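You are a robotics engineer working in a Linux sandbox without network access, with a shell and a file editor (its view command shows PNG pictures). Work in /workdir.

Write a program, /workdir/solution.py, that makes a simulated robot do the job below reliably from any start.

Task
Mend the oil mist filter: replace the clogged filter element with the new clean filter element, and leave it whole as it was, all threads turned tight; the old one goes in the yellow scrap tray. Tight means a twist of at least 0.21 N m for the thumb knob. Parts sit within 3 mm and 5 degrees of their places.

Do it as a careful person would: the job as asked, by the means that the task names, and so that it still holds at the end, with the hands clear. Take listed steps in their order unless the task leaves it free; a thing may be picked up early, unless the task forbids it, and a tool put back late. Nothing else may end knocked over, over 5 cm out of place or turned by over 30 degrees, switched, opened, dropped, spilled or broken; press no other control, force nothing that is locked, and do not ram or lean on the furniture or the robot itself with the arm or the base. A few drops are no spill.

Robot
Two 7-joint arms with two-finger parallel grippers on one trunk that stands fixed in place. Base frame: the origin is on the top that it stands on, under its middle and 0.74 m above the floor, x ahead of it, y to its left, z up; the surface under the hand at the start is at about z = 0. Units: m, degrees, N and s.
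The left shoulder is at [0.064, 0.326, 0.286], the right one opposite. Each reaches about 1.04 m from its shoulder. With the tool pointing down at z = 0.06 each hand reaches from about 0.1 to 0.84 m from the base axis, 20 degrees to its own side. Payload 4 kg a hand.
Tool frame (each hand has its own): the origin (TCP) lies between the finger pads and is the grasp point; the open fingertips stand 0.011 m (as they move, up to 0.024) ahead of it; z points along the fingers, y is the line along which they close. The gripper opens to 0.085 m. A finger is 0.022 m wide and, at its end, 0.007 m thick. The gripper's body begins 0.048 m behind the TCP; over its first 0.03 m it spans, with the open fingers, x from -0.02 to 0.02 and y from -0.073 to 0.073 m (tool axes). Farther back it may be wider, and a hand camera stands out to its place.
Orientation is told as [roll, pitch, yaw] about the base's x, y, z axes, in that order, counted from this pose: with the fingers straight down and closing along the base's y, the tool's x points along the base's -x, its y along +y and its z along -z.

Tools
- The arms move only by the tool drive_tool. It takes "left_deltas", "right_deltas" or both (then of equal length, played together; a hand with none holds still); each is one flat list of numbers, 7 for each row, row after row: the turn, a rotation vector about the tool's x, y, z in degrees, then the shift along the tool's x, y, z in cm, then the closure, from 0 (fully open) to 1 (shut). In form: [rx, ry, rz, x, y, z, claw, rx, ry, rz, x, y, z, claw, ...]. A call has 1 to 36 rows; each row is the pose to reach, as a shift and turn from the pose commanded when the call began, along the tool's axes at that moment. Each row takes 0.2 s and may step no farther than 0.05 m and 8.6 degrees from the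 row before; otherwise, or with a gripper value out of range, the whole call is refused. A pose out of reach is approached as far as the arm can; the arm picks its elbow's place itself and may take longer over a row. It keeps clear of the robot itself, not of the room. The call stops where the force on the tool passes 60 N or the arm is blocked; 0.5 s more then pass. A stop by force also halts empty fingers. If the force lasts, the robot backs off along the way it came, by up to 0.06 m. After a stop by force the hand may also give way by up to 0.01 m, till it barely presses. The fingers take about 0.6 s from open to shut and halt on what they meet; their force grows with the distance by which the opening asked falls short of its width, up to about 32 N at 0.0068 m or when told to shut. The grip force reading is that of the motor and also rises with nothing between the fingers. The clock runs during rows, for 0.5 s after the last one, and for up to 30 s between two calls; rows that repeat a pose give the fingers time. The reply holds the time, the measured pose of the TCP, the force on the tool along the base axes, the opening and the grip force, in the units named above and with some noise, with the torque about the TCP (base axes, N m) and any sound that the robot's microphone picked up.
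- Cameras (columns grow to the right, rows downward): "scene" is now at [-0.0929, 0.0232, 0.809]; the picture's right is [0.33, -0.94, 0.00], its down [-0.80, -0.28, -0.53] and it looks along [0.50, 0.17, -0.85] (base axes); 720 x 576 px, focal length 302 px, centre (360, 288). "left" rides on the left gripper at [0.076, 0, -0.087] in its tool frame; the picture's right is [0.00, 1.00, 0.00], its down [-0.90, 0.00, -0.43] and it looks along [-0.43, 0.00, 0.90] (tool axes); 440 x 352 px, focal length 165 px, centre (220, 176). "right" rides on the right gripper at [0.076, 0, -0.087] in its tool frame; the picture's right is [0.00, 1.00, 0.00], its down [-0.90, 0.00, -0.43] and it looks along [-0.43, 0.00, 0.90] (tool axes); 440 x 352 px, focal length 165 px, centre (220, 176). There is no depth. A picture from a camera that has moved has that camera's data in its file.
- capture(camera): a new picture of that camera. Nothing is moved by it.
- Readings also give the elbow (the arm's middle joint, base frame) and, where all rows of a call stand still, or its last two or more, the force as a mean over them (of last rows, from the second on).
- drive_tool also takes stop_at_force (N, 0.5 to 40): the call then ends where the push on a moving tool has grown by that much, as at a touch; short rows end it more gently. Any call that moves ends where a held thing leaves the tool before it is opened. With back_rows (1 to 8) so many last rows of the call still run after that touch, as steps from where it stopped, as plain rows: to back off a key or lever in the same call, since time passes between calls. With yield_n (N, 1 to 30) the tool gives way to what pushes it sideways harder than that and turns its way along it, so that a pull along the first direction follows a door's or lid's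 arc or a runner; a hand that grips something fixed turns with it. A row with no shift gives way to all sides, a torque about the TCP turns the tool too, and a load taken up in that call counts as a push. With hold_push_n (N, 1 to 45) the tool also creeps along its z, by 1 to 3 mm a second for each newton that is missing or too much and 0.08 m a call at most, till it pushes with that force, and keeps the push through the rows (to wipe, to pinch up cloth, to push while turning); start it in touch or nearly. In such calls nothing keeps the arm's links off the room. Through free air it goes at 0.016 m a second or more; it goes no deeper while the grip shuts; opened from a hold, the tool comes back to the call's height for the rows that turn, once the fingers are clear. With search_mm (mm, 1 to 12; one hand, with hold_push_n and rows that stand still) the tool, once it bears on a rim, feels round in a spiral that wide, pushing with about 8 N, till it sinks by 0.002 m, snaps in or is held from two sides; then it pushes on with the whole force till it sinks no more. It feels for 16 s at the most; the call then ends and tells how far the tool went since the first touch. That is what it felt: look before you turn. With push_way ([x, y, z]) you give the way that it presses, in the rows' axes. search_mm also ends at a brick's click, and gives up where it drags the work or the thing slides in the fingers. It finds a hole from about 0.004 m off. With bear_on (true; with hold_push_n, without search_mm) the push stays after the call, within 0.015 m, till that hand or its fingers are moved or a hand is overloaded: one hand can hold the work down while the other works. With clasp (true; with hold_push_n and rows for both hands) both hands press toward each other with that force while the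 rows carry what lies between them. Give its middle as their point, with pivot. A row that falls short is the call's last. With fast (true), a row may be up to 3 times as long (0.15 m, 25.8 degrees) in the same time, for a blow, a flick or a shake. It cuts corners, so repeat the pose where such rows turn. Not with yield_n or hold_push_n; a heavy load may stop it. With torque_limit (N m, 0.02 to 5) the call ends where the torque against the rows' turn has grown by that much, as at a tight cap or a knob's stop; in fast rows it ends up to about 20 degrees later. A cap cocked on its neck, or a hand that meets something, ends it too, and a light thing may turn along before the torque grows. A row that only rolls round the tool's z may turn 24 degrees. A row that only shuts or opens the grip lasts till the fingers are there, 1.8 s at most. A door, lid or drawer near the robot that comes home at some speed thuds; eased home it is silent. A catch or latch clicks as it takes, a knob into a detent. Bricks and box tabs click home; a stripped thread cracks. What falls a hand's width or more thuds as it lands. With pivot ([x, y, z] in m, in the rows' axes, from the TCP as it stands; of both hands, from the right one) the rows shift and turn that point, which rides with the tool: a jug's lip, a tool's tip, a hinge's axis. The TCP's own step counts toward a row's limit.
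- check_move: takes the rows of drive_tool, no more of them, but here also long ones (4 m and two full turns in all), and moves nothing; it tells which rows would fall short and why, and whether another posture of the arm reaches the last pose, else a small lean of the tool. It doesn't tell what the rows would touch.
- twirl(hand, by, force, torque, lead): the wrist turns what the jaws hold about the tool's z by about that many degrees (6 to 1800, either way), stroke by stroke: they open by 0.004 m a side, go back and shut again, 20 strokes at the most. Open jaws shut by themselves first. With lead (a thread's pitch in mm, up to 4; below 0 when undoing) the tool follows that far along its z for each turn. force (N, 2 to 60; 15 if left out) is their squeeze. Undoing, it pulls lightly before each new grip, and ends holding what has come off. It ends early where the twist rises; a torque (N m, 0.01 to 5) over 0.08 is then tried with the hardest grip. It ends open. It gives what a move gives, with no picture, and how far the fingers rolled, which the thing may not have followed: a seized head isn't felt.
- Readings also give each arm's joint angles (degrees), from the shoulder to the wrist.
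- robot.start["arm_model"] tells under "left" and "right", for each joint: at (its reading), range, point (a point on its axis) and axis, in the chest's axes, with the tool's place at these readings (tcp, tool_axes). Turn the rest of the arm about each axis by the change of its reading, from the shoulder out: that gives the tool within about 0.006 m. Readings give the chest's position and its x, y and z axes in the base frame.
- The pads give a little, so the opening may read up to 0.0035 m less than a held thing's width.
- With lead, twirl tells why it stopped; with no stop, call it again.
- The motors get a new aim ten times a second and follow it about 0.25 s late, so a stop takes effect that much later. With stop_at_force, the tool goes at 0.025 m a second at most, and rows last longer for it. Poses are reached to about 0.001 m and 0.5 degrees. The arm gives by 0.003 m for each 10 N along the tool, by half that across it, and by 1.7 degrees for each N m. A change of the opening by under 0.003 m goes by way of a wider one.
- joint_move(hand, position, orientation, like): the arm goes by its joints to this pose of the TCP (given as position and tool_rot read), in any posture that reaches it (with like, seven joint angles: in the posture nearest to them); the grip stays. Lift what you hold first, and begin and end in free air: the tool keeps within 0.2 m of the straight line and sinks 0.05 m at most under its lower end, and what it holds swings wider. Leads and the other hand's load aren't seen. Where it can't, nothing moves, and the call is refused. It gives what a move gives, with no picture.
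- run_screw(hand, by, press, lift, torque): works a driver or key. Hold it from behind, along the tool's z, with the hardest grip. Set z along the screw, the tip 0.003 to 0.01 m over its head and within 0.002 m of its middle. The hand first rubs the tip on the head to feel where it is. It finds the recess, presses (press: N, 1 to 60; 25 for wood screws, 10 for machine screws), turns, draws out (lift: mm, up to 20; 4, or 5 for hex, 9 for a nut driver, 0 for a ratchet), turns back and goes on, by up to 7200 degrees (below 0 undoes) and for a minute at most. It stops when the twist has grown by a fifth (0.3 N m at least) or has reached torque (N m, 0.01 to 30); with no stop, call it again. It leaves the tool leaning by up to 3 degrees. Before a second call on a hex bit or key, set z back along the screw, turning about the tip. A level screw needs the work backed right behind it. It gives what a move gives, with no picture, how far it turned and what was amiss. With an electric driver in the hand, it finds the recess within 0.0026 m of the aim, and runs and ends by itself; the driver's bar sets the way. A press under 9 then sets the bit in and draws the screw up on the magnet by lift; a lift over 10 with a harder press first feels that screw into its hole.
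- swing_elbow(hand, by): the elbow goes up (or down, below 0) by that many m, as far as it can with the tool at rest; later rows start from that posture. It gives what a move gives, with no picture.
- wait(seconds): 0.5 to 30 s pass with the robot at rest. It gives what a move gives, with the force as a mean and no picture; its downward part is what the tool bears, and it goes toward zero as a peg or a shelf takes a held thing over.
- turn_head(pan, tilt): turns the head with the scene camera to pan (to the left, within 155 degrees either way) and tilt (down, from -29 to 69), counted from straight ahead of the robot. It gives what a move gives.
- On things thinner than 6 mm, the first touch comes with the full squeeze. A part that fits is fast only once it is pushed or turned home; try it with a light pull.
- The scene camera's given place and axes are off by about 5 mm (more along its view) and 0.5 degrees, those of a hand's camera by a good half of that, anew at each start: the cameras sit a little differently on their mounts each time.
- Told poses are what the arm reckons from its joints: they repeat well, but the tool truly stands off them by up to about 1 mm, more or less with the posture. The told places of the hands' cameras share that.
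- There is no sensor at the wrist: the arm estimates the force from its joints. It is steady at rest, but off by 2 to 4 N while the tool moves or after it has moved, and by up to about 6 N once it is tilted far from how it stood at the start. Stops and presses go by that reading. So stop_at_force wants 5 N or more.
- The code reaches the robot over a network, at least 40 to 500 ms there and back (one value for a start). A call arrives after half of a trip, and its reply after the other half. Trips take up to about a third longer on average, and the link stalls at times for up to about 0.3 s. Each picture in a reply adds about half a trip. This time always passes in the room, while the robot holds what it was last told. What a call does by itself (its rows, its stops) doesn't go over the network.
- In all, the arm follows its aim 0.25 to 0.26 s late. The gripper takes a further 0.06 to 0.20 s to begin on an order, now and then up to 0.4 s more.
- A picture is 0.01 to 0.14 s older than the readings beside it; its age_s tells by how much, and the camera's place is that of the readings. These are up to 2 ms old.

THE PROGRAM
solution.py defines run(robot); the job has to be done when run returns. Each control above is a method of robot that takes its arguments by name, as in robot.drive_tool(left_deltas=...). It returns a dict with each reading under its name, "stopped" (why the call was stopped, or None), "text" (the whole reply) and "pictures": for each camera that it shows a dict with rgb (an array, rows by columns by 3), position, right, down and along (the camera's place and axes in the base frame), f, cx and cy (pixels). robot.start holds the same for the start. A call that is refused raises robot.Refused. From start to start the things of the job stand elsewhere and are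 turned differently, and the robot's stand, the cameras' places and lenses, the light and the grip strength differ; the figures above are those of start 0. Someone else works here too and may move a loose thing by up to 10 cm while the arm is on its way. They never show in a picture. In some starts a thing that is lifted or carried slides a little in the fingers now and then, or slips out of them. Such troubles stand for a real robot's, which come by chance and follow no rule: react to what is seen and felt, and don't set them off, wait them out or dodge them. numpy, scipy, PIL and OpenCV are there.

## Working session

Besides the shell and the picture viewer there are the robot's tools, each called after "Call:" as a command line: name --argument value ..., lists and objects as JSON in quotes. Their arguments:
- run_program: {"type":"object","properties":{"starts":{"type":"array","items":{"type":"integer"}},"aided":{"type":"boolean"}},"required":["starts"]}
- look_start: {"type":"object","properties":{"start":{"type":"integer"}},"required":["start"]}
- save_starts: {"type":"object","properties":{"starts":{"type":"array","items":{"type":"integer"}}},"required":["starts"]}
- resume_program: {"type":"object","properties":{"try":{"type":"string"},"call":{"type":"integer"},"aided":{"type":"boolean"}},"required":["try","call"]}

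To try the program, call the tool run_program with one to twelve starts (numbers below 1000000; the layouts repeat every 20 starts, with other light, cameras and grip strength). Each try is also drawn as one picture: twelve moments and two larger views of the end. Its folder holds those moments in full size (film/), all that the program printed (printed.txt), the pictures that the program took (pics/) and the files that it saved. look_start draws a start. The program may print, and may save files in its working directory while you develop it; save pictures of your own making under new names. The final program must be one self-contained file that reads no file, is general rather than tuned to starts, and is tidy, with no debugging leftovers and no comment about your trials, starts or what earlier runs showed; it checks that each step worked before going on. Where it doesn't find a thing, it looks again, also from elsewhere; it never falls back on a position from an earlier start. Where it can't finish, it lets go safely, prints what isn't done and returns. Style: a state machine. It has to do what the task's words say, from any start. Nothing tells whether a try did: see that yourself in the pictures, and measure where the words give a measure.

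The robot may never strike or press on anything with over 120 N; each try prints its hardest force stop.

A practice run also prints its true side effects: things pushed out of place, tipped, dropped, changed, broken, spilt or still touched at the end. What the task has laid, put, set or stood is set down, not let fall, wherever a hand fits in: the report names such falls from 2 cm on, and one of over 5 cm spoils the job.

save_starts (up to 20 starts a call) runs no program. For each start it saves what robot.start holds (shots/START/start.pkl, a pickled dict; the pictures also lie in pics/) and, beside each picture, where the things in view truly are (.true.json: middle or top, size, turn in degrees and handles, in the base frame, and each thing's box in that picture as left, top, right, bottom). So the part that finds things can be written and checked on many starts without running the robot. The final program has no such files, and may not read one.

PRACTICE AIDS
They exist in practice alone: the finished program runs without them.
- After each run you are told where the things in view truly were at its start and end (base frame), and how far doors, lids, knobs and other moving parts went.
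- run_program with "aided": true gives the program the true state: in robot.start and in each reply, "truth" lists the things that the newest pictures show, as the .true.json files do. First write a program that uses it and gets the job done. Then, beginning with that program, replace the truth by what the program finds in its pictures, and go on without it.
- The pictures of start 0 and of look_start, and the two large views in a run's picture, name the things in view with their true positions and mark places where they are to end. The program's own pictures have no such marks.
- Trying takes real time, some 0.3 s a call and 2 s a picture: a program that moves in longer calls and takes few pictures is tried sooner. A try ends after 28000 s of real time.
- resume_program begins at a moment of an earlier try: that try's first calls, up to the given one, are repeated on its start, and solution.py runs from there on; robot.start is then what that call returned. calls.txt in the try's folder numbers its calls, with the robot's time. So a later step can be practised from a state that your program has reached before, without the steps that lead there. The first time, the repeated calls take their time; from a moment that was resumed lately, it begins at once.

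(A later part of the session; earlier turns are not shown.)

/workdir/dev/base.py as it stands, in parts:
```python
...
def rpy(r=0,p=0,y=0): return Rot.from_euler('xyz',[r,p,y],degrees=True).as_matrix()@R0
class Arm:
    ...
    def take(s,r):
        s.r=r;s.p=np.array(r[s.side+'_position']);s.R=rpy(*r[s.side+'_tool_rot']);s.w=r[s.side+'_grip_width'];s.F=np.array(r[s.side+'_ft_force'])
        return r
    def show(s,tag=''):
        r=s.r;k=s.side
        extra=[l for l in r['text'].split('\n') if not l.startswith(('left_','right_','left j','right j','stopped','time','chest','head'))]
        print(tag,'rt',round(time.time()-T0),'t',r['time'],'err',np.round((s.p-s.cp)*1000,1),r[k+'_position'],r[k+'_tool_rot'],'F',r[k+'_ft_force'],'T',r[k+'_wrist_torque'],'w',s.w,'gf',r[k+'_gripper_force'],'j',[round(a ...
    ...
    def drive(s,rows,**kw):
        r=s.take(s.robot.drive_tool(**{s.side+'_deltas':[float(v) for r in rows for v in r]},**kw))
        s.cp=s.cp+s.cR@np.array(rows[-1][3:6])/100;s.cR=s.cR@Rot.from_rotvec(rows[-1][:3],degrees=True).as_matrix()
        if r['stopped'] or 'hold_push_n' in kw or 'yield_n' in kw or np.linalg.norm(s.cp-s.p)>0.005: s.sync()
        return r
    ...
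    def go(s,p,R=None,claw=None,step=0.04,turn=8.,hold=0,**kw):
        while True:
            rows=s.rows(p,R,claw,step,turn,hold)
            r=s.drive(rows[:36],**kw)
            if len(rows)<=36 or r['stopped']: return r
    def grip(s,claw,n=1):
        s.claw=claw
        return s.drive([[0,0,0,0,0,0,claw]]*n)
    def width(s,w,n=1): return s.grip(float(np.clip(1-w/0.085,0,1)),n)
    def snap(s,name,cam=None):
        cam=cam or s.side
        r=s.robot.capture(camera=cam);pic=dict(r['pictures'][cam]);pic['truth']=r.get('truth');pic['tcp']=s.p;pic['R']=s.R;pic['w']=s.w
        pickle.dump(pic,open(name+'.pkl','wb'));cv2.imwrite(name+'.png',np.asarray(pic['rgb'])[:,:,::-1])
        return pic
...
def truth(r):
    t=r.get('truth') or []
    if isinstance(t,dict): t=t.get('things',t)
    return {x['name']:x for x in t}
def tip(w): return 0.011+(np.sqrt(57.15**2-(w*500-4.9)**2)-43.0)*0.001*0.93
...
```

View /workdir/runs/005_start5/film.png

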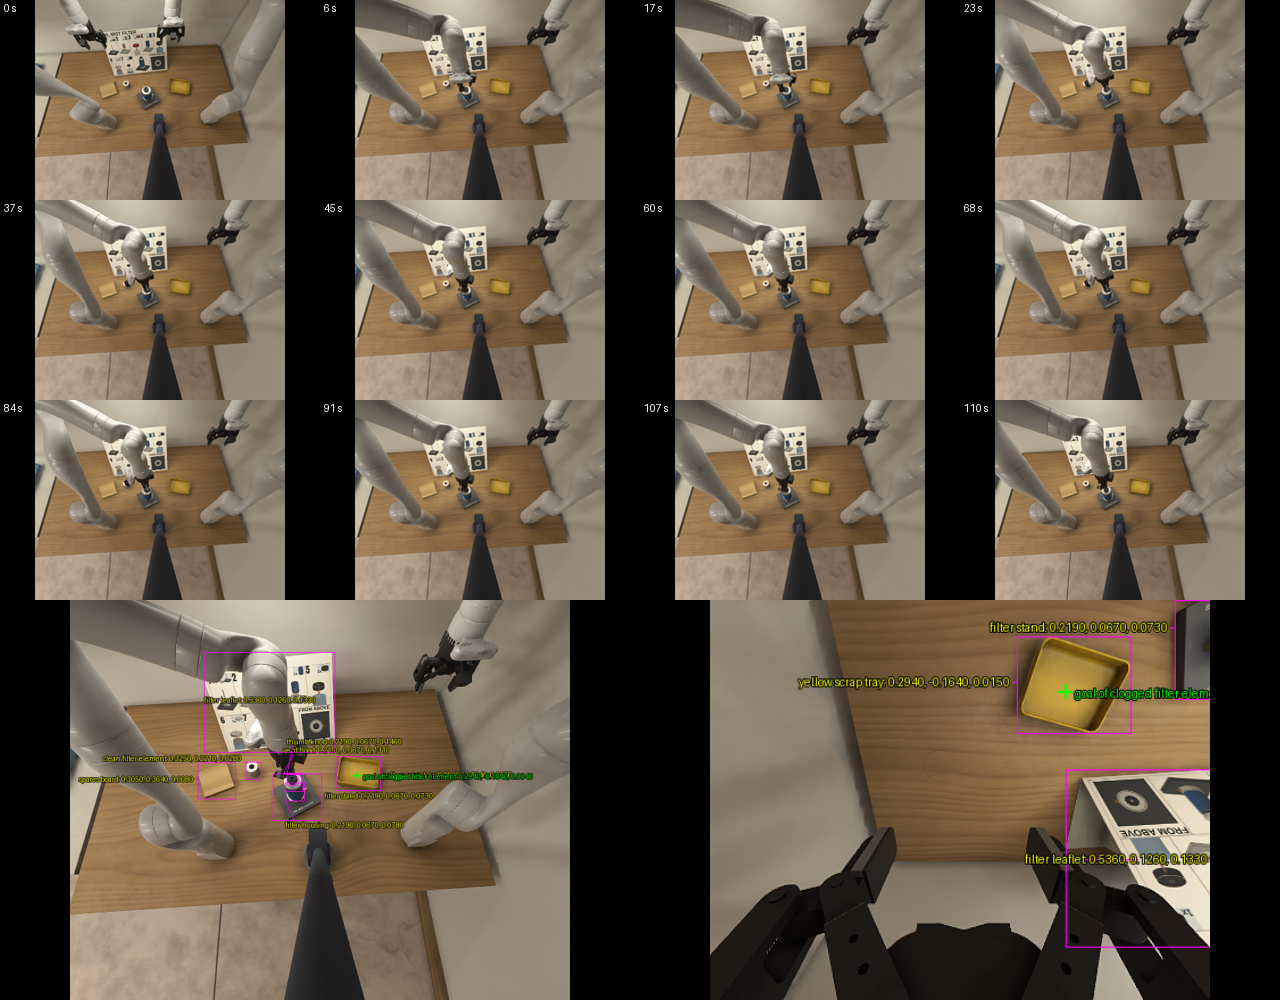

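```bash
cd /workdir; cat >> dev/base.py <<'E'
_log=open('log.txt','w')
import builtins
def print(*a): builtins.print(*a,file=_log,flush=True)
SH={'left':np.array([0.06,0.33,0.286]),'right':np.array([0.06,-0.33,0.286])}
def wrap(a): return (a+180)%360-180
def azim(side,p): return np.degrees(np.arctan2(p[1]-SH[side][1],p[0]-SH[side][0]))
def canon(side,p,yaw):
    d=np.array(p)+[0,0,0.3095]-SH[side];r=np.hypot(d[0],d[1]);D=np.linalg.norm(d);a,b=0.4208,0.3143
    el=180-np.degrees(np.arccos(np.clip((a*a+b*b-D*D)/(2*a*b),-1,1)))
    j2=np.degrees(np.arctan2(r,d[2])-np.arccos(np.clip((a*a+D*D-b*b)/(2*a*D),-1,1)))
    az=azim(side,p);sg=1 if side=='right' else -1
    return [float(v) for v in (sg*az,j2,0,el,0,180-j2-el,sg*wrap(yaw+180-az))]
def jm(A,p,yaw):
    A.take(A.robot.joint_move(hand=A.side,position=[float(v) for v in p],orientation=[0,0,float(wrap(yaw))],like=canon(A.side,p,yaw)));A.cp=np.array(p,float);A.cR=rpy(0,0,yaw)
def roll(A,a,dz=0,**kw):
    n=int(np.ceil(abs(a)/20))
    return A.drive([[0,0,a*k/n,0,0,dz*100*k/n,A.claw] for k in range(1,n+1)],**kw)
E
cat > dev/e4.py <<'E'
def run(robot):
    L=Arm(robot,'left');A=Arm(robot,'right');T=truth(robot.start)
    c=np.array(T['filter stand']['centre']);c[2]=0;Z=np.array([0,0,1.])
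    L.go([L.p[0],L.p[1],0.38]);jm(L,[0.26,0.62,0.38],-90);L.show('park')
    A.go([A.p[0],A.p[1],0.38]);jm(A,[0.36,-0.33,0.38],180);A.show('park')
    robot.turn_head(pan=10,tilt=64);A.snap('s0','scene');L.snap('l0');A.snap('r0')
    yaw=azim('right',c)-180;R=rpy(0,0,yaw)
    A.go(c+0.24*Z,R);A.show('over');A.snap('cal0');A.go(c+0.19*Z);A.snap('cal1')
    roll(A,-120);A.snap('cal2');roll(A,240);A.snap('cal3');roll(A,40);A.show('wound')
    A.go(c+0.163*Z,claw=0.45,step=0.02)
    for k in range(9):
        A.grip(1);roll(A,-320,-320/360*0.001);A.show('undo')
        if k>=6:
            p=A.cp.copy();A.go(p+0.003*Z,hold=2);A.show('pull')
            if A.F[2]>-4: break
            A.go(p)
        A.width(0.042);roll(A,320)
    tray=np.array(T['yellow scrap tray']['centre']);leaf=np.array(T['filter leaflet']['centre']);el=np.array(T['clean filter element']['centre'])
    G=np.array([[x,y,0] for x in np.arange(0.14,0.62,0.01) for y in np.arange(-0.38,0.25,0.01)])
    d=lambda q:np.linalg.norm((G-q)[:,:2],axis=1)
    ok=(d(c)>0.16)&(d(tray)>0.15)&(d(el)>0.13)&(d(SH['right'])>0.29)&(d(SH['right'])<0.62)&((G[:,0]<leaf[0]-0.2)|(G[:,1]<leaf[1]-0.33))
    spots={}
    def check(name,tag):
        pic=A.snap(tag+'_'+name.split()[-1]);x=truth(pic).get(name)
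        if x: print('    ',tag,name,x['centre'],x['size'],'tilt',x['tilt'],x['foot_top_z'],'in tool',np.round(A.R.T@(np.array(x['centre'])-A.p)*1000,1))
        return pic
    name='thumb knob';order=[];seat={name:(0.137,0.156,0.032,0.026)}
    while True:
        foot,top,dia,off=seat[name]
        zc=0.157+off
        A.go(c+zc*Z,step=0.01);A.show('lift '+name)
        if name=='thumb knob': roll(A,160)
        check(name,'held')
        if A.w<dia-0.006: A.snap('lost','scene');return
        if 'clogged' in name: s=np.array([tray[0],tray[1],0.004]);Rs=rpy(0,0,min([T['yellow scrap tray']['yaw']+90,T['yellow scrap tray']['yaw']-90],key=lambda a:abs(wrap(a-yaw))))
        else:
            s=G[ok][np.argmin(d(c)[ok])];ok&=d(s)>0.11;Rs=R
        A.go([s[0],s[1],zc],Rs,step=0.03);A.show('carry')
        A.go(s+(off+0.01)*Z,step=0.02);A.show('low');check(name,'low')
        if A.w<dia-0.006: A.snap('lost','scene');return
        A.go(s+(off-0.004)*Z,step=0.002,stop_at_force=5);A.show('down')
        A.width(min(0.085,dia+0.02));A.go(s+(top-foot+0.06)*Z);A.grip(0);check(name,'parked');spots[name]=s
        A.go([s[0],s[1],0.2]);A.go(c+0.19*Z,R);pic=A.snap(f'stack{len(order)}')
        if 'clogged' in name: break
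        order.append(name)
        x=max([x for k,x in truth(pic).items() if 'centre' in x and 'stand' not in k and np.hypot(*(np.array(x['centre'])-c)[:2])<0.01],key=lambda x:x['foot_top_z'][1])
        name=x['name'];foot,top=x['foot_top_z'];dia=x['size'][0];print(x)
        z=max(foot+0.002,top-0.03)+tip(dia);seat[name]=(foot,top,dia,z-foot)
        A.go(c+z*Z,claw=max(0,1-(dia+0.02)/0.085),step=0.02);A.show('at');A.grip(1);A.show('grip')
    A.go(c+[0,0,0.19]-R[:,0]*0.076);A.snap('bare_top');A.go(c+[0,0,0.19]+R[:,0]*0.06);A.go(c+[0,0,0.10]+R[:,0]*0.06);A.snap('bare_side');A.go(c+[0,0,0.22]+R[:,0]*0.06)
    A.go([0.33,-0.36,0.38]);A.snap('s1','scene')
E
cat dev/base.py dev/e4.py > solution.py
```

```text
(no output)
```

Call:
run_program --starts '[1,5,6,9,14,15]' --aided true

```text
start 1: the program ran to its end; ended at 271 s after 142 calls; force stops 1, the hardest at 60 N; side effects: none; picture: runs/006_start1/film.png
truly, at the start (base frame, m): filter stand middle [0.246, 0.137, 0.073], turned -144.0 degrees; clean filter element middle [0.376, 0.346, 0.02], turned -107.0 degrees; filter housing middle [0.246, 0.137, 0.078], turned -144.0 degrees; charcoal disc middle [0.246, 0.137, 0.124], turned -144.0 degrees; vent hood middle [0.246, 0.137, 0.131], turned -144.0 degrees; thumb knob middle [0.246, 0.137, 0.146], turned -144.0 degrees; scrap tray top [0.322, -0.096, 0.004], turned -117.0 degrees; spares board middle [0.277, 0.402, 0.008], turned -102.0 degrees; yellow scrap tray middle [0.322, -0.096, 0.015], turned -117.0 degrees; filter leaflet middle [0.569, 0.182, 0.133], turned -92.0 degrees
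truly, at the end (base frame, m): filter stand middle [0.246, 0.136, 0.073], turned -143.0 degrees; clean filter element middle [0.376, 0.346, 0.02], turned -107.0 degrees; seal disc middle [0.5, -0.262, 0.005], turned -143.0 degrees; filter housing middle [0.58, -0.15, 0.038], turned -144.0 degrees; charcoal disc middle [0.39, -0.231, 0.008], turned -149.0 degrees; vent hood middle [0.469, -0.152, 0.006], turned -144.0 degrees; thumb knob middle [0.182, -0.009, 0.01], turned 91.0 degrees; clogged filter element middle [0.323, -0.096, 0.032], turned -59.0 degrees; scrap tray top [0.322, -0.096, 0.004], turned -117.0 degrees; spares board middle [0.277, 0.402, 0.008], turned -102.0 degrees; filter leaflet middle [0.569, 0.182, 0.133], turned -92.0 degrees

start 5: the program did not end by itself; ended at 17169 s after 19128 calls; force stops 0; side effects: none; picture: runs/006_start5/film.png
truly, at the start (base frame, m): filter stand middle [0.219, 0.067, 0.073], turned -64.0 degrees; clean filter element middle [0.325, 0.221, 0.028], turned -88.0 degrees; filter housing middle [0.219, 0.067, 0.078], turned -64.0 degrees; vent hood middle [0.219, 0.067, 0.131], turned -64.0 degrees; thumb knob middle [0.219, 0.067, 0.146], turned -64.0 degrees; scrap tray top [0.294, -0.164, 0.004], turned -104.0 degrees; filter leaflet middle [0.536, 0.126, 0.133], turned -86.0 degrees; spares board middle [0.305, 0.364, 0.008], turned -70.0 degrees; yellow scrap tray middle [0.294, -0.164, 0.015], turned -104.0 degrees
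truly, at the end (base frame, m): filter stand middle [0.219, 0.067, 0.073], turned -64.0 degrees; clean filter element middle [0.325, 0.221, 0.028], turned -88.0 degrees; filter housing middle [0.219, 0.067, 0.078], turned -64.0 degrees; vent hood middle [0.219, 0.067, 0.131], turned -64.0 degrees; thumb knob middle [0.219, 0.067, 0.146], turned -64.0 degrees; scrap tray top [0.294, -0.164, 0.004], turned -104.0 degrees; yellow scrap tray middle [0.294, -0.164, 0.015], turned -104.0 degrees; spares board middle [0.305, 0.364, 0.008], turned -70.0 degrees; filter leaflet middle [0.536, 0.126, 0.133], turned -86.0 degrees

start 6: the program crashed; ended at 145 s after 59 calls; force stops 2, the hardest at 83 N; side effects: none; picture: runs/006_start6/film.png
truly, at the start (base frame, m): filter stand middle [0.343, 0.25, 0.073], turned -95.0 degrees; clean filter element middle [0.332, 0.448, 0.028], turned 12.0 degrees; filter housing middle [0.343, 0.25, 0.078], turned -95.0 degrees; charcoal disc middle [0.343, 0.25, 0.124], turned -95.0 degrees; vent hood middle [0.343, 0.25, 0.131], turned -95.0 degrees; thumb knob middle [0.343, 0.25, 0.146], turned -95.0 degrees; scrap tray top [0.372, -0.064, 0.004], turned -121.0 degrees; yellow scrap tray middle [0.372, -0.064, 0.015], turned -121.0 degrees; spares board middle [0.308, 0.56, 0.008], turned -83.0 degrees; filter leaflet middle [0.586, 0.305, 0.133], turned -93.0 degrees
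truly, at the end (base frame, m): filter stand middle [0.363, 0.13, 0.073], turned -115.0 degrees; clean filter element middle [0.332, 0.448, 0.028], turned 12.0 degrees; filter housing middle [0.363, 0.131, 0.078], turned -115.0 degrees; charcoal disc middle [0.363, 0.131, 0.124], turned -116.0 degrees; vent hood middle [0.363, 0.131, 0.131], turned -116.0 degrees; thumb knob middle [0.363, 0.13, 0.15], turned 130.0 degrees; scrap tray top [0.372, -0.064, 0.004], turned -121.0 degrees; filter leaflet middle [0.586, 0.305, 0.133], turned -93.0 degrees; spares board middle [0.308, 0.56, 0.008], turned -83.0 degrees; yellow scrap tray middle [0.372, -0.064, 0.015], turned -121.0 degrees
Traceback (most recent call last):
  File "solution.py", line 119, in run
    x=max([x for k,x in truth(pic).items() if 'centre' in x and 'stand' not in k and np.hypot(*(np.array(x['centre'])-c)[:2])<0.01],key=lambda x:x['foot_top_z'][1])
ValueError: max() iterable argument is empty

start 9: the program did not end by itself; ended at 17826 s after 16658 calls; force stops 0; side effects: mf knob is still touched; picture: runs/006_start9/film.png
truly, at the start (base frame, m): filter stand middle [0.206, 0.034, 0.073], turned -69.0 degrees; clean filter element middle [0.15, 0.24, 0.028], turned -142.0 degrees; filter housing middle [0.206, 0.034, 0.078], turned -69.0 degrees; vent hood middle [0.206, 0.034, 0.131], turned -69.0 degrees; thumb knob middle [0.206, 0.034, 0.146], turned -69.0 degrees; scrap tray top [0.213, -0.165, 0.004], turned -90.0 degrees; filter leaflet middle [0.521, 0.077, 0.133], turned -90.0 degrees; yellow scrap tray middle [0.213, -0.165, 0.015], turned -90.0 degrees; spares board middle [0.274, 0.393, 0.008], turned -117.0 degrees
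truly, at the end (base frame, m): filter stand middle [0.206, 0.034, 0.073], turned -69.0 degrees; clean filter element middle [0.15, 0.24, 0.028], turned -142.0 degrees; filter housing middle [0.206, 0.035, 0.078], turned -67.0 degrees; vent hood middle [0.206, 0.034, 0.131], turned -65.0 degrees; thumb knob middle [0.305, 0.133, 0.136], turned 142.0 degrees; scrap tray top [0.213, -0.165, 0.004], turned -90.0 degrees; filter leaflet middle [0.521, 0.077, 0.133], turned -90.0 degrees; spares board middle [0.274, 0.393, 0.008], turned -117.0 degrees; yellow scrap tray middle [0.213, -0.165, 0.015], turned -90.0 degrees

start 14: the program ran to its end; ended at 287 s after 142 calls; force stops 1, the hardest at 60 N; side effects: none; picture: runs/006_start14/film.png
truly, at the start (base frame, m): filter stand middle [0.221, 0.312, 0.073], turned -153.0 degrees; clean filter element middle [0.243, 0.559, 0.043], turned 55.0 degrees; filter housing middle [0.221, 0.312, 0.078], turned -153.0 degrees; charcoal disc middle [0.221, 0.312, 0.124], turned -153.0 degrees; vent hood middle [0.221, 0.312, 0.131], turned -153.0 degrees; thumb knob middle [0.221, 0.312, 0.146], turned -153.0 degrees; scrap tray top [0.272, -0.025, 0.004], turned -80.0 degrees; yellow scrap tray middle [0.272, -0.025, 0.015], turned -80.0 degrees; filter leaflet middle [0.499, 0.257, 0.133], turned -81.0 degrees; spares board middle [0.275, 0.535, 0.008], turned -85.0 degrees
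truly, at the end (base frame, m): filter stand middle [0.221, 0.312, 0.073], turned -153.0 degrees; clean filter element middle [0.243, 0.559, 0.043], turned 55.0 degrees; seal disc middle [0.34, -0.159, 0.005], turned -153.0 degrees; filter housing middle [0.42, -0.08, 0.038], turned -153.0 degrees; charcoal disc middle [0.14, 0.05, 0.008], turned -152.0 degrees; vent hood middle [0.281, 0.161, 0.006], turned -153.0 degrees; thumb knob middle [0.171, 0.159, 0.01], turned 55.0 degrees; clogged filter element middle [0.272, -0.025, 0.032], turned 142.0 degrees; scrap tray top [0.272, -0.025, 0.004], turned -80.0 degrees; filter leaflet middle [0.499, 0.257, 0.133], turned -81.0 degrees; spares board middle [0.275, 0.535, 0.008], turned -85.0 degrees

start 15: the program ran to its end; ended at 242 s after 142 calls; force stops 1, the hardest at 60 N; side effects: none; picture: runs/006_start15/film.png
truly, at the start (base frame, m): filter stand middle [0.333, 0.059, 0.073], turned -6.0 degrees; clean filter element middle [0.239, 0.196, 0.028], turned 157.0 degrees; filter housing middle [0.333, 0.059, 0.078], turned -6.0 degrees; charcoal disc middle [0.333, 0.059, 0.124], turned -6.0 degrees; vent hood middle [0.333, 0.059, 0.131], turned -6.0 degrees; thumb knob middle [0.333, 0.059, 0.146], turned -6.0 degrees; scrap tray top [0.368, -0.19, 0.004], turned -101.0 degrees; yellow scrap tray middle [0.368, -0.19, 0.015], turned -101.0 degrees; filter leaflet middle [0.597, 0.115, 0.133], turned -91.0 degrees; spares board middle [0.318, 0.381, 0.008], turned -128.0 degrees
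truly, at the end (base frame, m): filter stand middle [0.331, 0.057, 0.073], turned -7.0 degrees; clean filter element middle [0.239, 0.196, 0.028], turned 157.0 degrees; seal disc middle [0.348, -0.372, 0.005], turned -9.0 degrees; filter housing middle [0.449, -0.321, 0.038], turned -6.0 degrees; charcoal disc middle [0.518, -0.222, 0.008], turned -7.0 degrees; vent hood middle [0.167, 0.078, 0.006], turned -7.0 degrees; thumb knob middle [0.201, -0.029, 0.01], turned 81.0 degrees; clogged filter element middle [0.364, -0.188, 0.032], turned -72.0 degrees; scrap tray top [0.368, -0.19, 0.004], turned -101.0 degrees; yellow scrap tray middle [0.368, -0.19, 0.015], turned -101.0 degrees; spares board middle [0.318, 0.381, 0.008], turned -128.0 degrees
```

```bash
cd /workdir; for d in runs/006*; do echo $d; grep ' rt ' $d/log.txt | tail -1 | cut -c1-200; done; cut -c1-230 runs/006_start5/log.txt | sed -e 's/T \[[^]]*\]//' -e 's/stopped in row.*/STOP/'
```

```text
runs/006_start1
down rt 404 t 251.3 err [0. 0. 0.] [0.3216, -0.0949, 0.0552] [0.0, 0.0, -27.1] F [1.5, -0.9, 0.2] T [0.15, 0.1, 0.0] w 0.0422 gf 38.8 j [54, 31, 17, 124, -19, 27, 130] stopped in row 5 (right hand): t
runs/006_start14
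down rt 455 t 264.3 err [0. 0. 0.] [0.272, -0.0251, 0.0553] [0.0, -0.1, -169.9] F [-0.4, -0.8, 2.7] T [0.09, 0.04, 0.09] w 0.0413 gf 43.1 j [63, 32, 11, 120, -12, 29, -33] stopped in row 5 (right hand
runs/006_start15
down rt 392 t 225.5 err [0. 0. 0.] [0.368, -0.1902, 0.0556] [0.3, -0.1, 169.3] F [0.4, 3.0, 2.1] T [-0.49, 0.25, -0.13] w 0.042 gf 43.5 j [35, 30, 15, 126, -17, 26, -18] stopped in row 6 (right hand):
runs/006_start5
pull rt 61 t 54.5 err [ 0.5 -0.5 -0.6] [0.1538, -0.3632, 0.2551] [-2.7, -2.2, -57.5] F [-1.8, -0.1, 1.5] T [0.31, -0.47, -0.1] w 0.0 gf 31.7 j [-30, -29, -10, 135, -1, 73, 145]  ['hardest press of bas
runs/006_start6
down rt 374 t 137.9 err [0. 0. 0.] [0.3564, 0.1189, 0.1628] [-0.1, 4.9, -117.0] F [5.0, 4.2, -1.7] T [-0.17, 0.41, 0.08] w 0.0291 gf 35.2 j [52, 35, -7, 85, 4, 55, 4] stopped in row 4 (right hand): th
runs/006_start9
low rt 240 t 118.9 err [0. 0. 0.] [0.3057, 0.1339, 0.1555] [-1.3, -1.6, -106.1] F [-0.1, 1.5, 1.8] T [-0.17, -0.15, 0.02] w 0.0296 gf 31.7 j [89, 45, 51, 82, -36, 72, 40]  ['right hand out of reach, a
park rt 3 t 3.7 err [ 159.4 -263.5  -19.2] [0.4194, 0.3565, 0.3608] [-0.9, -1.1, 15.6] F [-0.9, -0.9, -1.3]  w 0.0851 gf 0.0 j [110, -28, 83, 92, 28, 90, 137] stopped (left hand): the arm was blocked; the comm
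park rt 9 t 10.0 err [ 66.4 129.4 -28.6] [0.4264, -0.2006, 0.3514] [-2.1, -2.9, -72.6] F [-0.7, 1.6, 0.4]  w 0.0851 gf 0.0 j [10, 13, -15, 84, 6, 86, 82] stopped (right hand): the arm was blocked; the command
over rt 16 t 14.8 err [0. 0. 0.] [0.1676, -0.3998, 0.2614] [-3.3, 0.0, -20.5] F [-2.6, 2.5, 0.0]  w 0.0851 gf 0.1 j [3, -26, 15, 133, 10, 73, 167]  ["right hand out of reach, approached as far as the arm can:
wound rt 24 t 21.1 err [ 0.3 -0.1 -0.2] [0.1724, -0.3546, 0.254] [-2.7, -2.3, -61.0] F [-0.5, 0.8, -0.6]  w 0.0851 gf 0.1 j [-6, -25, -1, 134, 3, 72, 123]  ['hardest press of base, trunk or arm so far: 48 N'
undo rt 29 t 25.4 err [ 0.1 -0.2 -0.9] [0.1536, -0.3635, 0.2521] [-2.8, -2.3, -57.7] F [-1.6, 0.1, -1.5]  w 0.0 gf 32.3 j [-31, -29, -10, 136, -1, 73, 145]  ["right hand out of reach, approached as far as the 
undo rt 33 t 29.9 err [ 0.1  0.1 -2.1] [0.1536, -0.3632, 0.2518] [-2.8, -2.3, -57.9] F [-1.1, 0.4, -1.6]  w 0.0 gf 32.2 j [-31, -29, -10, 136, -1, 73, 145]  ["right hand out of reach, approached as far as the
undo rt 38 t 34.5 err [ 0.1  0.3 -3.2] [0.1537, -0.3629, 0.2516] [-2.8, -2.3, -57.8] F [-0.5, 0.3, -1.1]  w 0.0 gf 28.5 j [-31, -29, -10, 136, -1, 72, 145]  ["right hand out of reach, approached as far as th
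undo rt 43 t 39.1 err [ 0.   0.1 -3.5] [0.1536, -0.3631, 0.2521] [-2.9, -2.1, -57.7] F [-2.2, 0.8, 0.4]  w 0.0 gf 28.4 j [-30, -29, -9, 136, -1, 73, 144]  ["right hand out of reach, approached as far as the a
undo rt 48 t 43.5 err [ 0.2  0.2 -4.4] [0.1538, -0.3629, 0.2521] [-3.0, -2.1, -57.8] F [-1.7, 0.0, -0.3]  w 0.0 gf 22.8 j [-30, -28, -10, 136, -1, 73, 144]  ["right hand out of reach, approached as far as th
undo rt 54 t 48.7 err [0. 0. 0.] [0.1533, -0.3627, 0.2518] [-2.5, -1.9, -57.3] F [-2.9, 0.4, 1.4]  w 0.0 gf 31.6 j [-31, -29, -9, 136, -1, 73, 146]  ["right hand out of reach, approached as far as the arm can:
undo rt 60 t 53.3 err [ 0.5 -0.3 -0.8] [0.1538, -0.363, 0.2519] [-2.8, -2.2, -57.5] F [-2.5, -1.4, 1.2]  w 0.0 gf 32.2 j [-31, -29, -10, 136, -1, 73, 145]  ["right hand out of reach, approached as far as the 
pull rt 61 t 54.5 err [ 0.5 -0.5 -0.6] [0.1538, -0.3632, 0.2551] [-2.7, -2.2, -57.5] F [-1.8, -0.1, 1.5]  w 0.0 gf 31.7 j [-30, -29, -10, 135, -1, 73, 145]  ['hardest press of base, trunk or arm so far: 48 N',
```

```bash
cd /workdir; du -sh runs; f(){ sed -e 's/T \[[^]]*\]//' -e 's/the force on the tool changed.*got/STOP/' -e 's/err \[[^]]*\]//' -e 's/out of reach, approached as far as the arm can/OOR/'; }; for s in 5 6 9; do echo == $s; grep -E 'block|reach|hardest|passed|60' runs/006_start$s/log.txt | grep -E 'blocked|reach|passed'| head -3 | f | cut -c1-520; done; echo; grep -v undo runs/006_start14/log.txt | f | cut -c1-210
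```

```text
206M	runs
== 5
park rt 3 t 3.7  [0.4194, 0.3565, 0.3608] [-0.9, -1.1, 15.6] F [-0.9, -0.9, -1.3]  w 0.0851 gf 0.0 j [110, -28, 83, 92, 28, 90, 137] stopped (left hand): the arm was blocked; the commanded pose is now the measured one ['the left wrist leant on something, up to 27 N', 'hardest press of base, trunk or arm so far: 48 N', 'stops so far: 2']
park rt 9 t 10.0  [0.4264, -0.2006, 0.3514] [-2.1, -2.9, -72.6] F [-0.7, 1.6, 0.4]  w 0.0851 gf 0.0 j [10, 13, -15, 84, 6, 86, 82] stopped (right hand): the arm was blocked; the commanded pose is now the measured one ['the right forearm leant on something, up to 48 N', 'hardest press of base, trunk or arm so far: 48 N', 'stops so far: 4']
over rt 16 t 14.8  [0.1676, -0.3998, 0.2614] [-3.3, 0.0, -20.5] F [-2.6, 2.5, 0.0]  w 0.0851 gf 0.1 j [3, -26, 15, 133, 10, 73, 167]  ["right hand OOR: row 10 (row 10: the arm would meet the robot's body; short by 0.031 m and 5.0 degrees)", 'hardest press of base, trunk or arm so far: 48 N', 'stops so far: 4']
== 6
park rt 3 t 3.5  [0.4071, 0.5989, 0.36] [-1.6, -0.1, -15.8] F [-0.8, -1.0, -0.8]  w 0.0851 gf 0.1 j [-19, 19, 29, 75, -10, 89, -117] stopped (left hand): the arm was blocked (hand on something outside); the commanded pose is now the measured one ['the left wrist leant on something, up to 25 N', 'stops so far: 2']
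park rt 5 t 6.6  [0.3822, -0.0081, 0.3625] [-0.7, 0.3, -11.4] F [1.6, 2.1, 1.3]  w 0.0851 gf 0.0 j [46, 20, 2, 71, 0, 89, 124] stopped (right hand): the arm was blocked; the commanded pose is now the measured one ['the right forearm leant on something, up to 24 N', 'stops so far: 4']
over rt 13 t 13.5  [0.3571, -0.1256, 0.3243] [-2.3, 2.4, 3.5] F [1.5, 1.9, -0.7]  w 0.0851 gf 0.1 j [-16, 24, -73, 91, 22, 86, 124] stopped in row 6 (right hand): the arm was blocked (upper arm on something outside); the commanded pose is now the measured one ['the right upper arm leant on something, up to 110 N', 'hardest press of base, trunk or arm so far: 71 N', 'stops so far: 5']
== 9
park rt 3 t 3.3  [0.4295, 0.1844, 0.3283] [0.7, 0.8, 10.4] F [2.1, 1.0, -0.5]  w 0.0852 gf 0.1 j [-4, 16, -34, 87, 9, 81, 139] stopped (left hand): the arm was blocked (forearm on something outside); the commanded pose is now the measured one ['the left forearm leant on something, up to 67 N', 'hardest press of base, trunk or arm so far: 58 N', 'stops so far: 2']
park rt 8 t 9.4  [0.3789, -0.2795, 0.3401] [-2.1, -11.9, -120.1] F [0.5, 2.2, -0.6]  w 0.0852 gf 0.0 j [-7, 11, -27, 91, 11, 90, 38] stopped (right hand): the arm was blocked (forearm on something outside); the commanded pose is now the measured one ['the right forearm leant on something, up to 59 N', 'hardest press of base, trunk or arm so far: 58 N', 'stops so far: 4']
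over rt 15 t 16.6  [0.1188, -0.259, 0.2814] [-9.7, -7.4, -76.3] F [0.6, 1.0, -1.0]  w 0.0852 gf 0.1 j [79, -22, 18, 128, 4, 84, 39]  ["right hand OOR: row 8 (row 8: the arm would meet the robot's body; short by 0.038 m and 6.0 degrees)", 'hardest press of base, trunk or arm so far: 58 N', 'stops so far: 4']

park rt 3 t 3.1  [0.4087, 0.4709, 0.3183] [-0.5, 0.4, -6.7] F [0.2, 0.7, 1.4]  w 0.0851 gf 0.0 j [15, 12, 46, 94, -9, 78, -141] stopped (left hand): the arm was blocked (hand on something outside); the commande
park rt 6 t 7.0  [0.3845, 0.0022, 0.3518] [-1.4, 1.0, -17.0] F [-0.8, 0.1, -0.9]  w 0.0851 gf 0.0 j [46, 22, 0, 70, 0, 89, 118] stopped (right hand): the arm was blocked; the commanded pose is now the measured 
over rt 13 t 14.1  [0.3597, -0.2775, 0.2971] [-0.8, 1.3, 15.4] F [-0.2, -0.2, 2.7]  w 0.0851 gf 0.0 j [-52, 8, -70, 105, 9, 73, 175] stopped in row 8 (right hand): the arm was blocked (upper arm on something ou
wound rt 28 t 29.0  [0.2223, 0.3117, 0.1888] [1.5, -0.7, 171.9] F [0.3, 0.5, 1.3]  w 0.0851 gf 0.1 j [86, 60, 43, 35, -37, 94, -71]  ['hardest press of base, trunk or arm so far: 78 N', 'stops so far: 5, the ha
pull rt 282 t 132.1  [0.2221, 0.311, 0.1712] [1.2, 1.2, 93.9] F [0.6, 1.0, 0.3]  w 0.0294 gf 43.5 j [61, 77, -99, 36, 88, 107, 176]  ['hardest press of base, trunk or arm so far: 78 N', 'stops so far: 5, the ha
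lift thumb knob rt 284 t 133.2  [0.2221, 0.3109, 0.1772] [1.2, 1.1, 93.4] F [0.2, -0.1, 0.0]  w 0.0294 gf 43.6 j [61, 77, -102, 35, 91, 108, 175]  ['right hand OOR: row 2 (row 2: joint 7 at its end (1 is at the
     held thumb knob [0.223, 0.309, 0.162] [0.032, 0.032, 0.019] tilt 2 [0.152, 0.172] in tool [-1.7 -0.1 15. ]
carry rt 294 t 139.6  [0.1705, 0.1604, 0.1829] [0.2, 0.0, -104.0] F [-0.2, 0.2, 0.9]  w 0.0294 gf 43.2 j [80, 32, 4, 86, -2, 62, 0]  ['hardest press of base, trunk or arm so far: 78 N', 'stops so far: 5, the ha
low rt 298 t 142.0  [0.1711, 0.1606, 0.0359] [0.2, 0.0, -104.0] F [0.5, -0.6, 0.9]  w 0.0294 gf 43.5 j [79, 45, 3, 94, -3, 41, 2]  ['hardest press of base, trunk or arm so far: 78 N', 'stops so far: 5, the hard
     low thumb knob [0.171, 0.158, 0.02] [0.032, 0.032, 0.019] tilt 1 [0.01, 0.03] in tool [-2.5  0.5 15.9]
down rt 302 t 144.9  [0.1712, 0.1611, 0.0252] [0.2, 0.0, -104.0] F [0.0, 0.6, 1.8]  w 0.0294 gf 44.1 j [79, 46, 3, 94, -3, 40, 1] stopped in row 8 (right hand): STOP ['hardest press of base, trunk or arm so far
     parked thumb knob [0.171, 0.159, 0.01] [0.032, 0.032, 0.019] tilt 0 [0.0, 0.019] in tool [-0.1  0.8 68.8]
{'name': 'vent hood', 'centre': [0.221, 0.312, 0.131], 'size': [0.058, 0.058, 0.011], 'yaw': -153.0, 'tilt': 0, 'foot_top_z': [0.126, 0.137]}
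at rt 312 t 156.0  [0.2202, 0.3106, 0.1481] [0.0, 0.1, -104.0] F [-0.2, 1.5, 2.3]  w 0.0784 gf 0.1 j [77, 57, 4, 44, -3, 79, 2]  ['hardest press of base, trunk or arm so far: 78 N', 'stops so far: 5, the hardes
grip rt 316 t 157.9  [0.2213, 0.3107, 0.148] [0.0, 0.1, -104.0] F [-1.3, 0.1, 1.9]  w 0.0579 gf 44.0 j [77, 57, 4, 44, -3, 79, 2]  ['hardest press of base, trunk or arm so far: 78 N', 'stops so far: 5, the hard
lift vent hood rt 319 t 159.5  [0.2207, 0.3106, 0.1795] [0.0, 0.1, -104.0] F [0.0, 0.0, 1.4]  w 0.0579 gf 44.1 j [77, 56, 4, 41, -3, 84, 1]  ['hardest press of base, trunk or arm so far: 78 N', 'stops so far: 5
     held vent hood [0.221, 0.312, 0.162] [0.058, 0.058, 0.011] tilt 0 [0.156, 0.167] in tool [ 1.4 -0.  17.5]
carry rt 323 t 162.6  [0.2795, 0.1586, 0.1781] [0.0, 0.1, -104.0] F [0.4, 0.1, 0.5]  w 0.0579 gf 43.3 j [68, 37, 4, 79, -2, 64, 12]  ['hardest press of base, trunk or arm so far: 78 N', 'stops so far: 5, the ha
low rt 326 t 165.0  [0.2802, 0.1591, 0.0303] [0.0, 0.1, -104.0] F [-0.5, 0.5, 0.6]  w 0.0579 gf 43.5 j [67, 49, 2, 87, -2, 44, 12]  ['hardest press of base, trunk or arm so far: 78 N', 'stops so far: 5, the har
     low vent hood [0.281, 0.161, 0.014] [0.058, 0.058, 0.011] tilt 0 [0.008, 0.019] in tool [ 2.   0.3 16.3]
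down rt 331 t 167.5  [0.28, 0.1593, 0.022] [0.0, 0.1, -104.0] F [-0.1, -0.7, 1.6]  w 0.0579 gf 44.0 j [67, 49, 2, 87, -2, 44, 12] stopped in row 7 (right hand): STOP ['hardest press of base, trunk or arm so far
     parked vent hood [0.281, 0.161, 0.006] [0.058, 0.058, 0.011] tilt 0 [0.0, 0.011] in tool [ 1.3  1.  64.9]
{'name': 'charcoal disc', 'centre': [0.221, 0.312, 0.124], 'size': [0.05, 0.05, 0.016], 'yaw': -153.0, 'tilt': 0, 'foot_top_z': [0.116, 0.132]}
at rt 340 t 176.7  [0.2213, 0.3122, 0.1394] [0.0, 0.1, -104.0] F [0.8, -0.3, 1.5]  w 0.0704 gf 0.1 j [77, 57, 3, 45, -2, 78, 1]  ['hardest press of base, trunk or arm so far: 78 N', 'stops so far: 5, the hardes
grip rt 343 t 178.6  [0.2213, 0.3121, 0.1391] [0.0, 0.1, -104.0] F [0.8, -0.6, 0.8]  w 0.0486 gf 43.0 j [77, 57, 3, 45, -2, 78, 1]  ['hardest press of base, trunk or arm so far: 78 N', 'stops so far: 5, the har
lift charcoal disc rt 346 t 180.3  [0.2212, 0.3121, 0.1802] [0.0, 0.1, -104.0] F [0.4, -0.2, -1.0]  w 0.0486 gf 43.4 j [77, 56, 3, 40, -2, 84, 1]  ['hardest press of base, trunk or arm so far: 78 N', 'stops so 
     held charcoal disc [0.221, 0.312, 0.165] [0.05, 0.05, 0.016] tilt 0 [0.157, 0.173] in tool [-0.2 -0.2 15.2]
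carry rt 351 t 183.5  [0.1399, 0.0495, 0.1811] [0.0, 0.2, -104.0] F [1.1, 0.8, 0.0]  w 0.0486 gf 43.4 j [79, 19, 2, 109, -1, 52, -1]  ['hardest press of base, trunk or arm so far: 78 N', 'stops so far: 5, the h
low rt 354 t 185.8  [0.1395, 0.0503, 0.0327] [0.0, 0.0, -104.0] F [-1.1, 0.7, -0.4]  w 0.0486 gf 43.5 j [78, 36, 0, 117, 0, 26, -2]  ['hardest press of base, trunk or arm so far: 78 N', 'stops so far: 5, the ha
     low charcoal disc [0.14, 0.05, 0.018] [0.05, 0.05, 0.016] tilt 0 [0.01, 0.026] in tool [-0.2  0.6 14.7]
down rt 358 t 188.4  [0.1398, 0.0501, 0.0232] [0.1, 0.1, -104.0] F [1.1, -0.4, 0.0]  w 0.0486 gf 43.5 j [78, 38, 0, 118, 0, 24, -2] stopped in row 7 (right hand): STOP ['hardest press of base, trunk or arm so f
     parked charcoal disc [0.14, 0.05, 0.008] [0.05, 0.05, 0.016] tilt 0 [0.0, 0.016] in tool [ 0.1 -0.6 68.3]
{'name': 'filter housing', 'centre': [0.221, 0.312, 0.078], 'size': [0.058, 0.058, 0.076], 'yaw': -153.0, 'tilt': 0, 'foot_top_z': [0.04, 0.116]}
at rt 369 t 199.4  [0.2221, 0.3113, 0.1043] [-0.4, -0.2, -104.0] F [0.4, -1.6, 0.5]  w 0.0784 gf 0.1 j [76, 59, 0, 47, -1, 74, 1]  ['hardest press of base, trunk or arm so far: 78 N', 'stops so far: 5, the hard
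grip rt 372 t 201.7  [0.2214, 0.3114, 0.105] [-0.2, -0.3, -104.3] F [-0.5, -0.2, 2.5]  w 0.0579 gf 43.2 j [76, 59, 0, 47, -1, 74, 0]  ['hardest press of base, trunk or arm so far: 78 N', 'stops so far: 5, the h
lift filter housing rt 377 t 204.9  [0.2221, 0.3108, 0.2221] [-0.1, -0.4, -104.3] F [1.4, 0.8, -0.7]  w 0.0579 gf 43.6 j [76, 56, 0, 32, 0, 92, 0]  ['hardest press of base, trunk or arm so far: 78 N', 'stops so
     held filter housing [0.222, 0.311, 0.195] [0.058, 0.058, 0.076] tilt 0 [0.157, 0.233] in tool [ 0.4 -0.1 27.1]
carry rt 384 t 209.8  [0.4206, -0.0803, 0.2209] [-0.2, -0.2, -104.2] F [1.8, -0.2, -0.9]  w 0.0579 gf 43.8 j [37, 22, 4, 95, -2, 63, 43]  ['hardest press of base, trunk or arm so far: 78 N', 'stops so far: 5, t
low rt 388 t 212.2  [0.42, -0.0811, 0.0738] [-0.2, -0.2, -104.3] F [0.6, -0.9, -0.7]  w 0.0579 gf 43.4 j [37, 35, 4, 106, -3, 39, 44]  ['hardest press of base, trunk or arm so far: 78 N', 'stops so far: 5, the 
     low filter housing [0.42, -0.081, 0.047] [0.058, 0.058, 0.076] tilt 0 [0.009, 0.085] in tool [ 0.2  0.1 26.8]
down rt 392 t 214.8  [0.42, -0.08, 0.0648] [-0.2, -0.2, -104.2] F [1.1, -0.1, 1.1]  w 0.0579 gf 43.6 j [37, 36, 3, 106, -3, 38, 44] stopped in row 7 (right hand): STOP ['hardest press of base, trunk or arm so f
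     parked filter housing [0.42, -0.08, 0.038] [0.058, 0.058, 0.076] tilt 0 [0.0, 0.076] in tool [ 1.1  0.8 98.7]
{'name': 'seal disc', 'centre': [0.221, 0.312, 0.107], 'size': [0.044, 0.044, 0.009], 'yaw': -153.0, 'tilt': 0, 'foot_top_z': [0.102, 0.111]}
at rt 403 t 226.4  [0.2208, 0.3111, 0.1256] [0.1, 0.1, -104.1] F [1.0, -0.6, -0.6]  w 0.064 gf 0.0 j [76, 58, 2, 46, -2, 76, 1]  ['hardest press of base, trunk or arm so far: 78 N', 'stops so far: 5, the hardes
grip rt 406 t 228.2  [0.2209, 0.3112, 0.126] [0.1, 0.2, -104.1] F [0.8, -0.5, 0.5]  w 0.0442 gf 44.4 j [76, 58, 2, 46, -2, 76, 1]  ['hardest press of base, trunk or arm so far: 78 N', 'stops so far: 5, the hard
lift seal disc rt 409 t 230.2  [0.2211, 0.3115, 0.1818] [0.1, 0.2, -104.1] F [1.5, -0.2, -0.2]  w 0.0442 gf 43.6 j [76, 56, 2, 40, -1, 84, 1]  ['hardest press of base, trunk or arm so far: 78 N', 'stops so far:
     held seal disc [0.222, 0.313, 0.162] [0.044, 0.044, 0.009] tilt 0 [0.157, 0.166] in tool [ 1.6  0.5 19.8]
carry rt 415 t 234.8  [0.3394, -0.1615, 0.1811] [0.2, 0.3, -104.1] F [-0.2, -0.9, 1.2]  w 0.0442 gf 43.8 j [35, 12, 5, 119, -1, 49, 47]  ['hardest press of base, trunk or arm so far: 78 N', 'stops so far: 5, th
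low rt 418 t 237.1  [0.3395, -0.1611, 0.0335] [0.1, 0.1, -104.1] F [-0.3, -0.8, 1.3]  w 0.0442 gf 43.4 j [33, 32, 3, 129, -6, 18, 50]  ['hardest press of base, trunk or arm so far: 78 N', 'stops so far: 5, the 
     low seal disc [0.34, -0.16, 0.014] [0.044, 0.044, 0.009] tilt 0 [0.01, 0.019] in tool [ 1.2  0.2 19.5]
down rt 422 t 239.8  [0.3394, -0.1606, 0.0242] [0.2, 0.1, -104.1] F [1.6, 0.1, 0.9]  w 0.0442 gf 43.6 j [33, 34, 3, 129, -6, 17, 50] stopped in row 7 (right hand): STOP ['hardest press of base, trunk or arm so 
     parked seal disc [0.34, -0.159, 0.005] [0.044, 0.044, 0.009] tilt 0 [0.0, 0.009] in tool [ 1.2 -0.8 63.5]
{'name': 'clogged filter element', 'centre': [0.221, 0.312, 0.074], 'size': [0.042, 0.042, 0.056], 'yaw': -153.0, 'tilt': 0, 'foot_top_z': [0.046, 0.102]}
at rt 433 t 251.2  [0.2223, 0.3123, 0.0972] [-0.3, 0.0, -104.1] F [0.1, 0.1, 7.0]  w 0.0624 gf 0.0 j [75, 59, -1, 48, 0, 73, 0]  ['hardest press of base, trunk or arm so far: 78 N', 'stops so far: 5, the hardes
grip rt 437 t 253.1  [0.222, 0.3127, 0.0973] [-0.1, 0.4, -104.1] F [-0.5, -1.0, 6.8]  w 0.0413 gf 43.2 j [76, 59, -1, 48, 1, 72, 0]  ['hardest press of base, trunk or arm so far: 78 N', 'stops so far: 5, the ha
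lift clogged filter element rt 441 t 256.2  [0.2219, 0.3117, 0.2052] [-0.1, 0.2, -104.0] F [1.1, -1.0, 1.1]  w 0.0413 gf 43.4 j [75, 56, -1, 36, 1, 88, 0]  ['hardest press of base, trunk or arm so far: 78 N', '
     held clogged filter element [0.222, 0.311, 0.182] [0.042, 0.042, 0.056] tilt 0 [0.154, 0.21] in tool [-0.7  0.3 23.2]
carry rt 447 t 259.8  [0.2729, -0.0261, 0.2047] [0.2, -0.1, -169.9] F [1.1, -0.3, -0.1]  w 0.0413 gf 43.2 j [67, 16, 15, 109, -5, 56, -40]  ['hardest press of base, trunk or arm so far: 78 N', 'stops so far: 5,
low rt 451 t 262.1  [0.2727, -0.0252, 0.0625] [0.0, -0.1, -169.9] F [-0.6, -0.6, 0.2]  w 0.0413 gf 43.9 j [63, 31, 12, 120, -12, 30, -33]  ['hardest press of base, trunk or arm so far: 78 N', 'stops so far: 5, 
     low clogged filter element [0.272, -0.025, 0.039] [0.042, 0.042, 0.056] tilt 0 [0.011, 0.067] in tool [-0.6 -0.3 23.5]
down rt 455 t 264.3  [0.272, -0.0251, 0.0553] [0.0, -0.1, -169.9] F [-0.4, -0.8, 2.7]  w 0.0413 gf 43.1 j [63, 32, 11, 120, -12, 29, -33] stopped in row 5 (right hand): STOP ['hardest press of base, trunk or ar
     parked clogged filter element [0.272, -0.025, 0.032] [0.042, 0.042, 0.056] tilt 0 [0.004, 0.06] in tool [-0.6 -0.3 88.3]
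```

```bash
cd /workdir; rm -f runs/006_start{5,9}/calls.txt; cat > dev/e5.py <<'E'
def run(robot):
    A=Arm(robot,'right')
    for i,(p,t) in enumerate([(60,10),(0,10),(-60,10),(130,15),(0,-25),(-130,15)]):
        robot.turn_head(pan=p,tilt=t);A.snap(f'h{i}','scene')
E
sed -i 's/        while True:/        for _ in range(3):/' dev/base.py; cat dev/base.py dev/e5.py > solution.py; for s in 1 15; do head -3 runs/006_start$s/log.txt | cut -c1-420; done
```

```text
park rt 3 t 3.3 err [ 136.7 -244.3  -19.1] [0.3967, 0.3757, 0.3609] [0.2, -0.5, 7.0] F [-0.8, -1.5, -0.1] T [0.19, -0.14, -0.02] w 0.0851 gf 0.0 j [107, -36, 72, 95, 34, 96, 138] stopped (left hand): the arm was blocked (hand on something outside); the commanded pose is now the measured one ['the left wrist leant on something, up to 39 N', 'hardest press of base, trunk or arm so far: 35 N', 'stops so far: 2']
park rt 6 t 7.3 err [ 32.3 317.  -19.9] [0.3923, -0.013, 0.3601] [-0.2, -0.1, -19.3] F [-0.6, 1.5, -0.2] T [-0.09, -0.11, 0.09] w 0.0851 gf 0.1 j [45, 20, 3, 72, -1, 88, 118] stopped (right hand): the arm was blocked; the commanded pose is now the measured one ['the right forearm leant on something, up to 36 N', 'hardest press of base, trunk or arm so far: 35 N', 'stops so far: 4, the hardest at 60 N']
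over rt 16 t 14.6 err [0. 0. 0.] [0.3614, -0.3336, 0.2696] [-1.2, 0.3, 26.9] F [-0.5, 1.5, -0.1] T [-0.09, -0.07, -0.09] w 0.0851 gf 0.1 j [-70, 23, -92, 111, 26, 72, 176] stopped in row 11 (right hand): the arm was blocked (upper arm on something outside); the commanded pose is now the measured one ['the right upper arm leant on something, up to 53 N', 'hardest press of base, trunk or arm so far: 39 N', 'stops so fa
park rt 8 t 10.8 err [-0.2  0.3 -0.3] [0.2598, 0.6203, 0.3797] [-0.2, -0.3, -90.1] F [0.8, -0.8, -0.3] T [0.0, 0.08, -0.07] w 0.0851 gf 0.0 j [-59, 6, -4, 87, 0, 88, -35]  ['the left forearm leant on something, up to 40 N', 'hardest press of base, trunk or arm so far: 32 N', 'stops so far: 1']
park rt 12 t 15.0 err [ 68.9 149.2 -21.7] [0.4289, -0.1808, 0.3583] [-2.0, -0.7, -30.6] F [1.2, 2.9, 0.1] T [-0.45, 0.17, -0.04] w 0.0851 gf 0.0 j [0, 15, -31, 82, 9, 87, 118] stopped (right hand): the arm was blocked; the commanded pose is now the measured one ['the right forearm leant on something, up to 30 N', 'hardest press of base, trunk or arm so far: 32 N', 'stops so far: 3']
over rt 18 t 20.7 err [0. 0. 0.] [0.3554, -0.3248, 0.3066] [-2.4, -0.4, -6.5] F [1.1, 3.3, 0.4] T [-0.56, 0.16, -0.1] w 0.0851 gf 0.0 j [-68, 30, -103, 106, 31, 84, 132] stopped in row 6 (right hand): the arm was blocked (upper arm on something outside); the commanded pose is now the measured one ['the right upper arm leant on something, up to 55 N', 'hardest press of base, trunk or arm so far: 37 N', 'stops so far: 
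```

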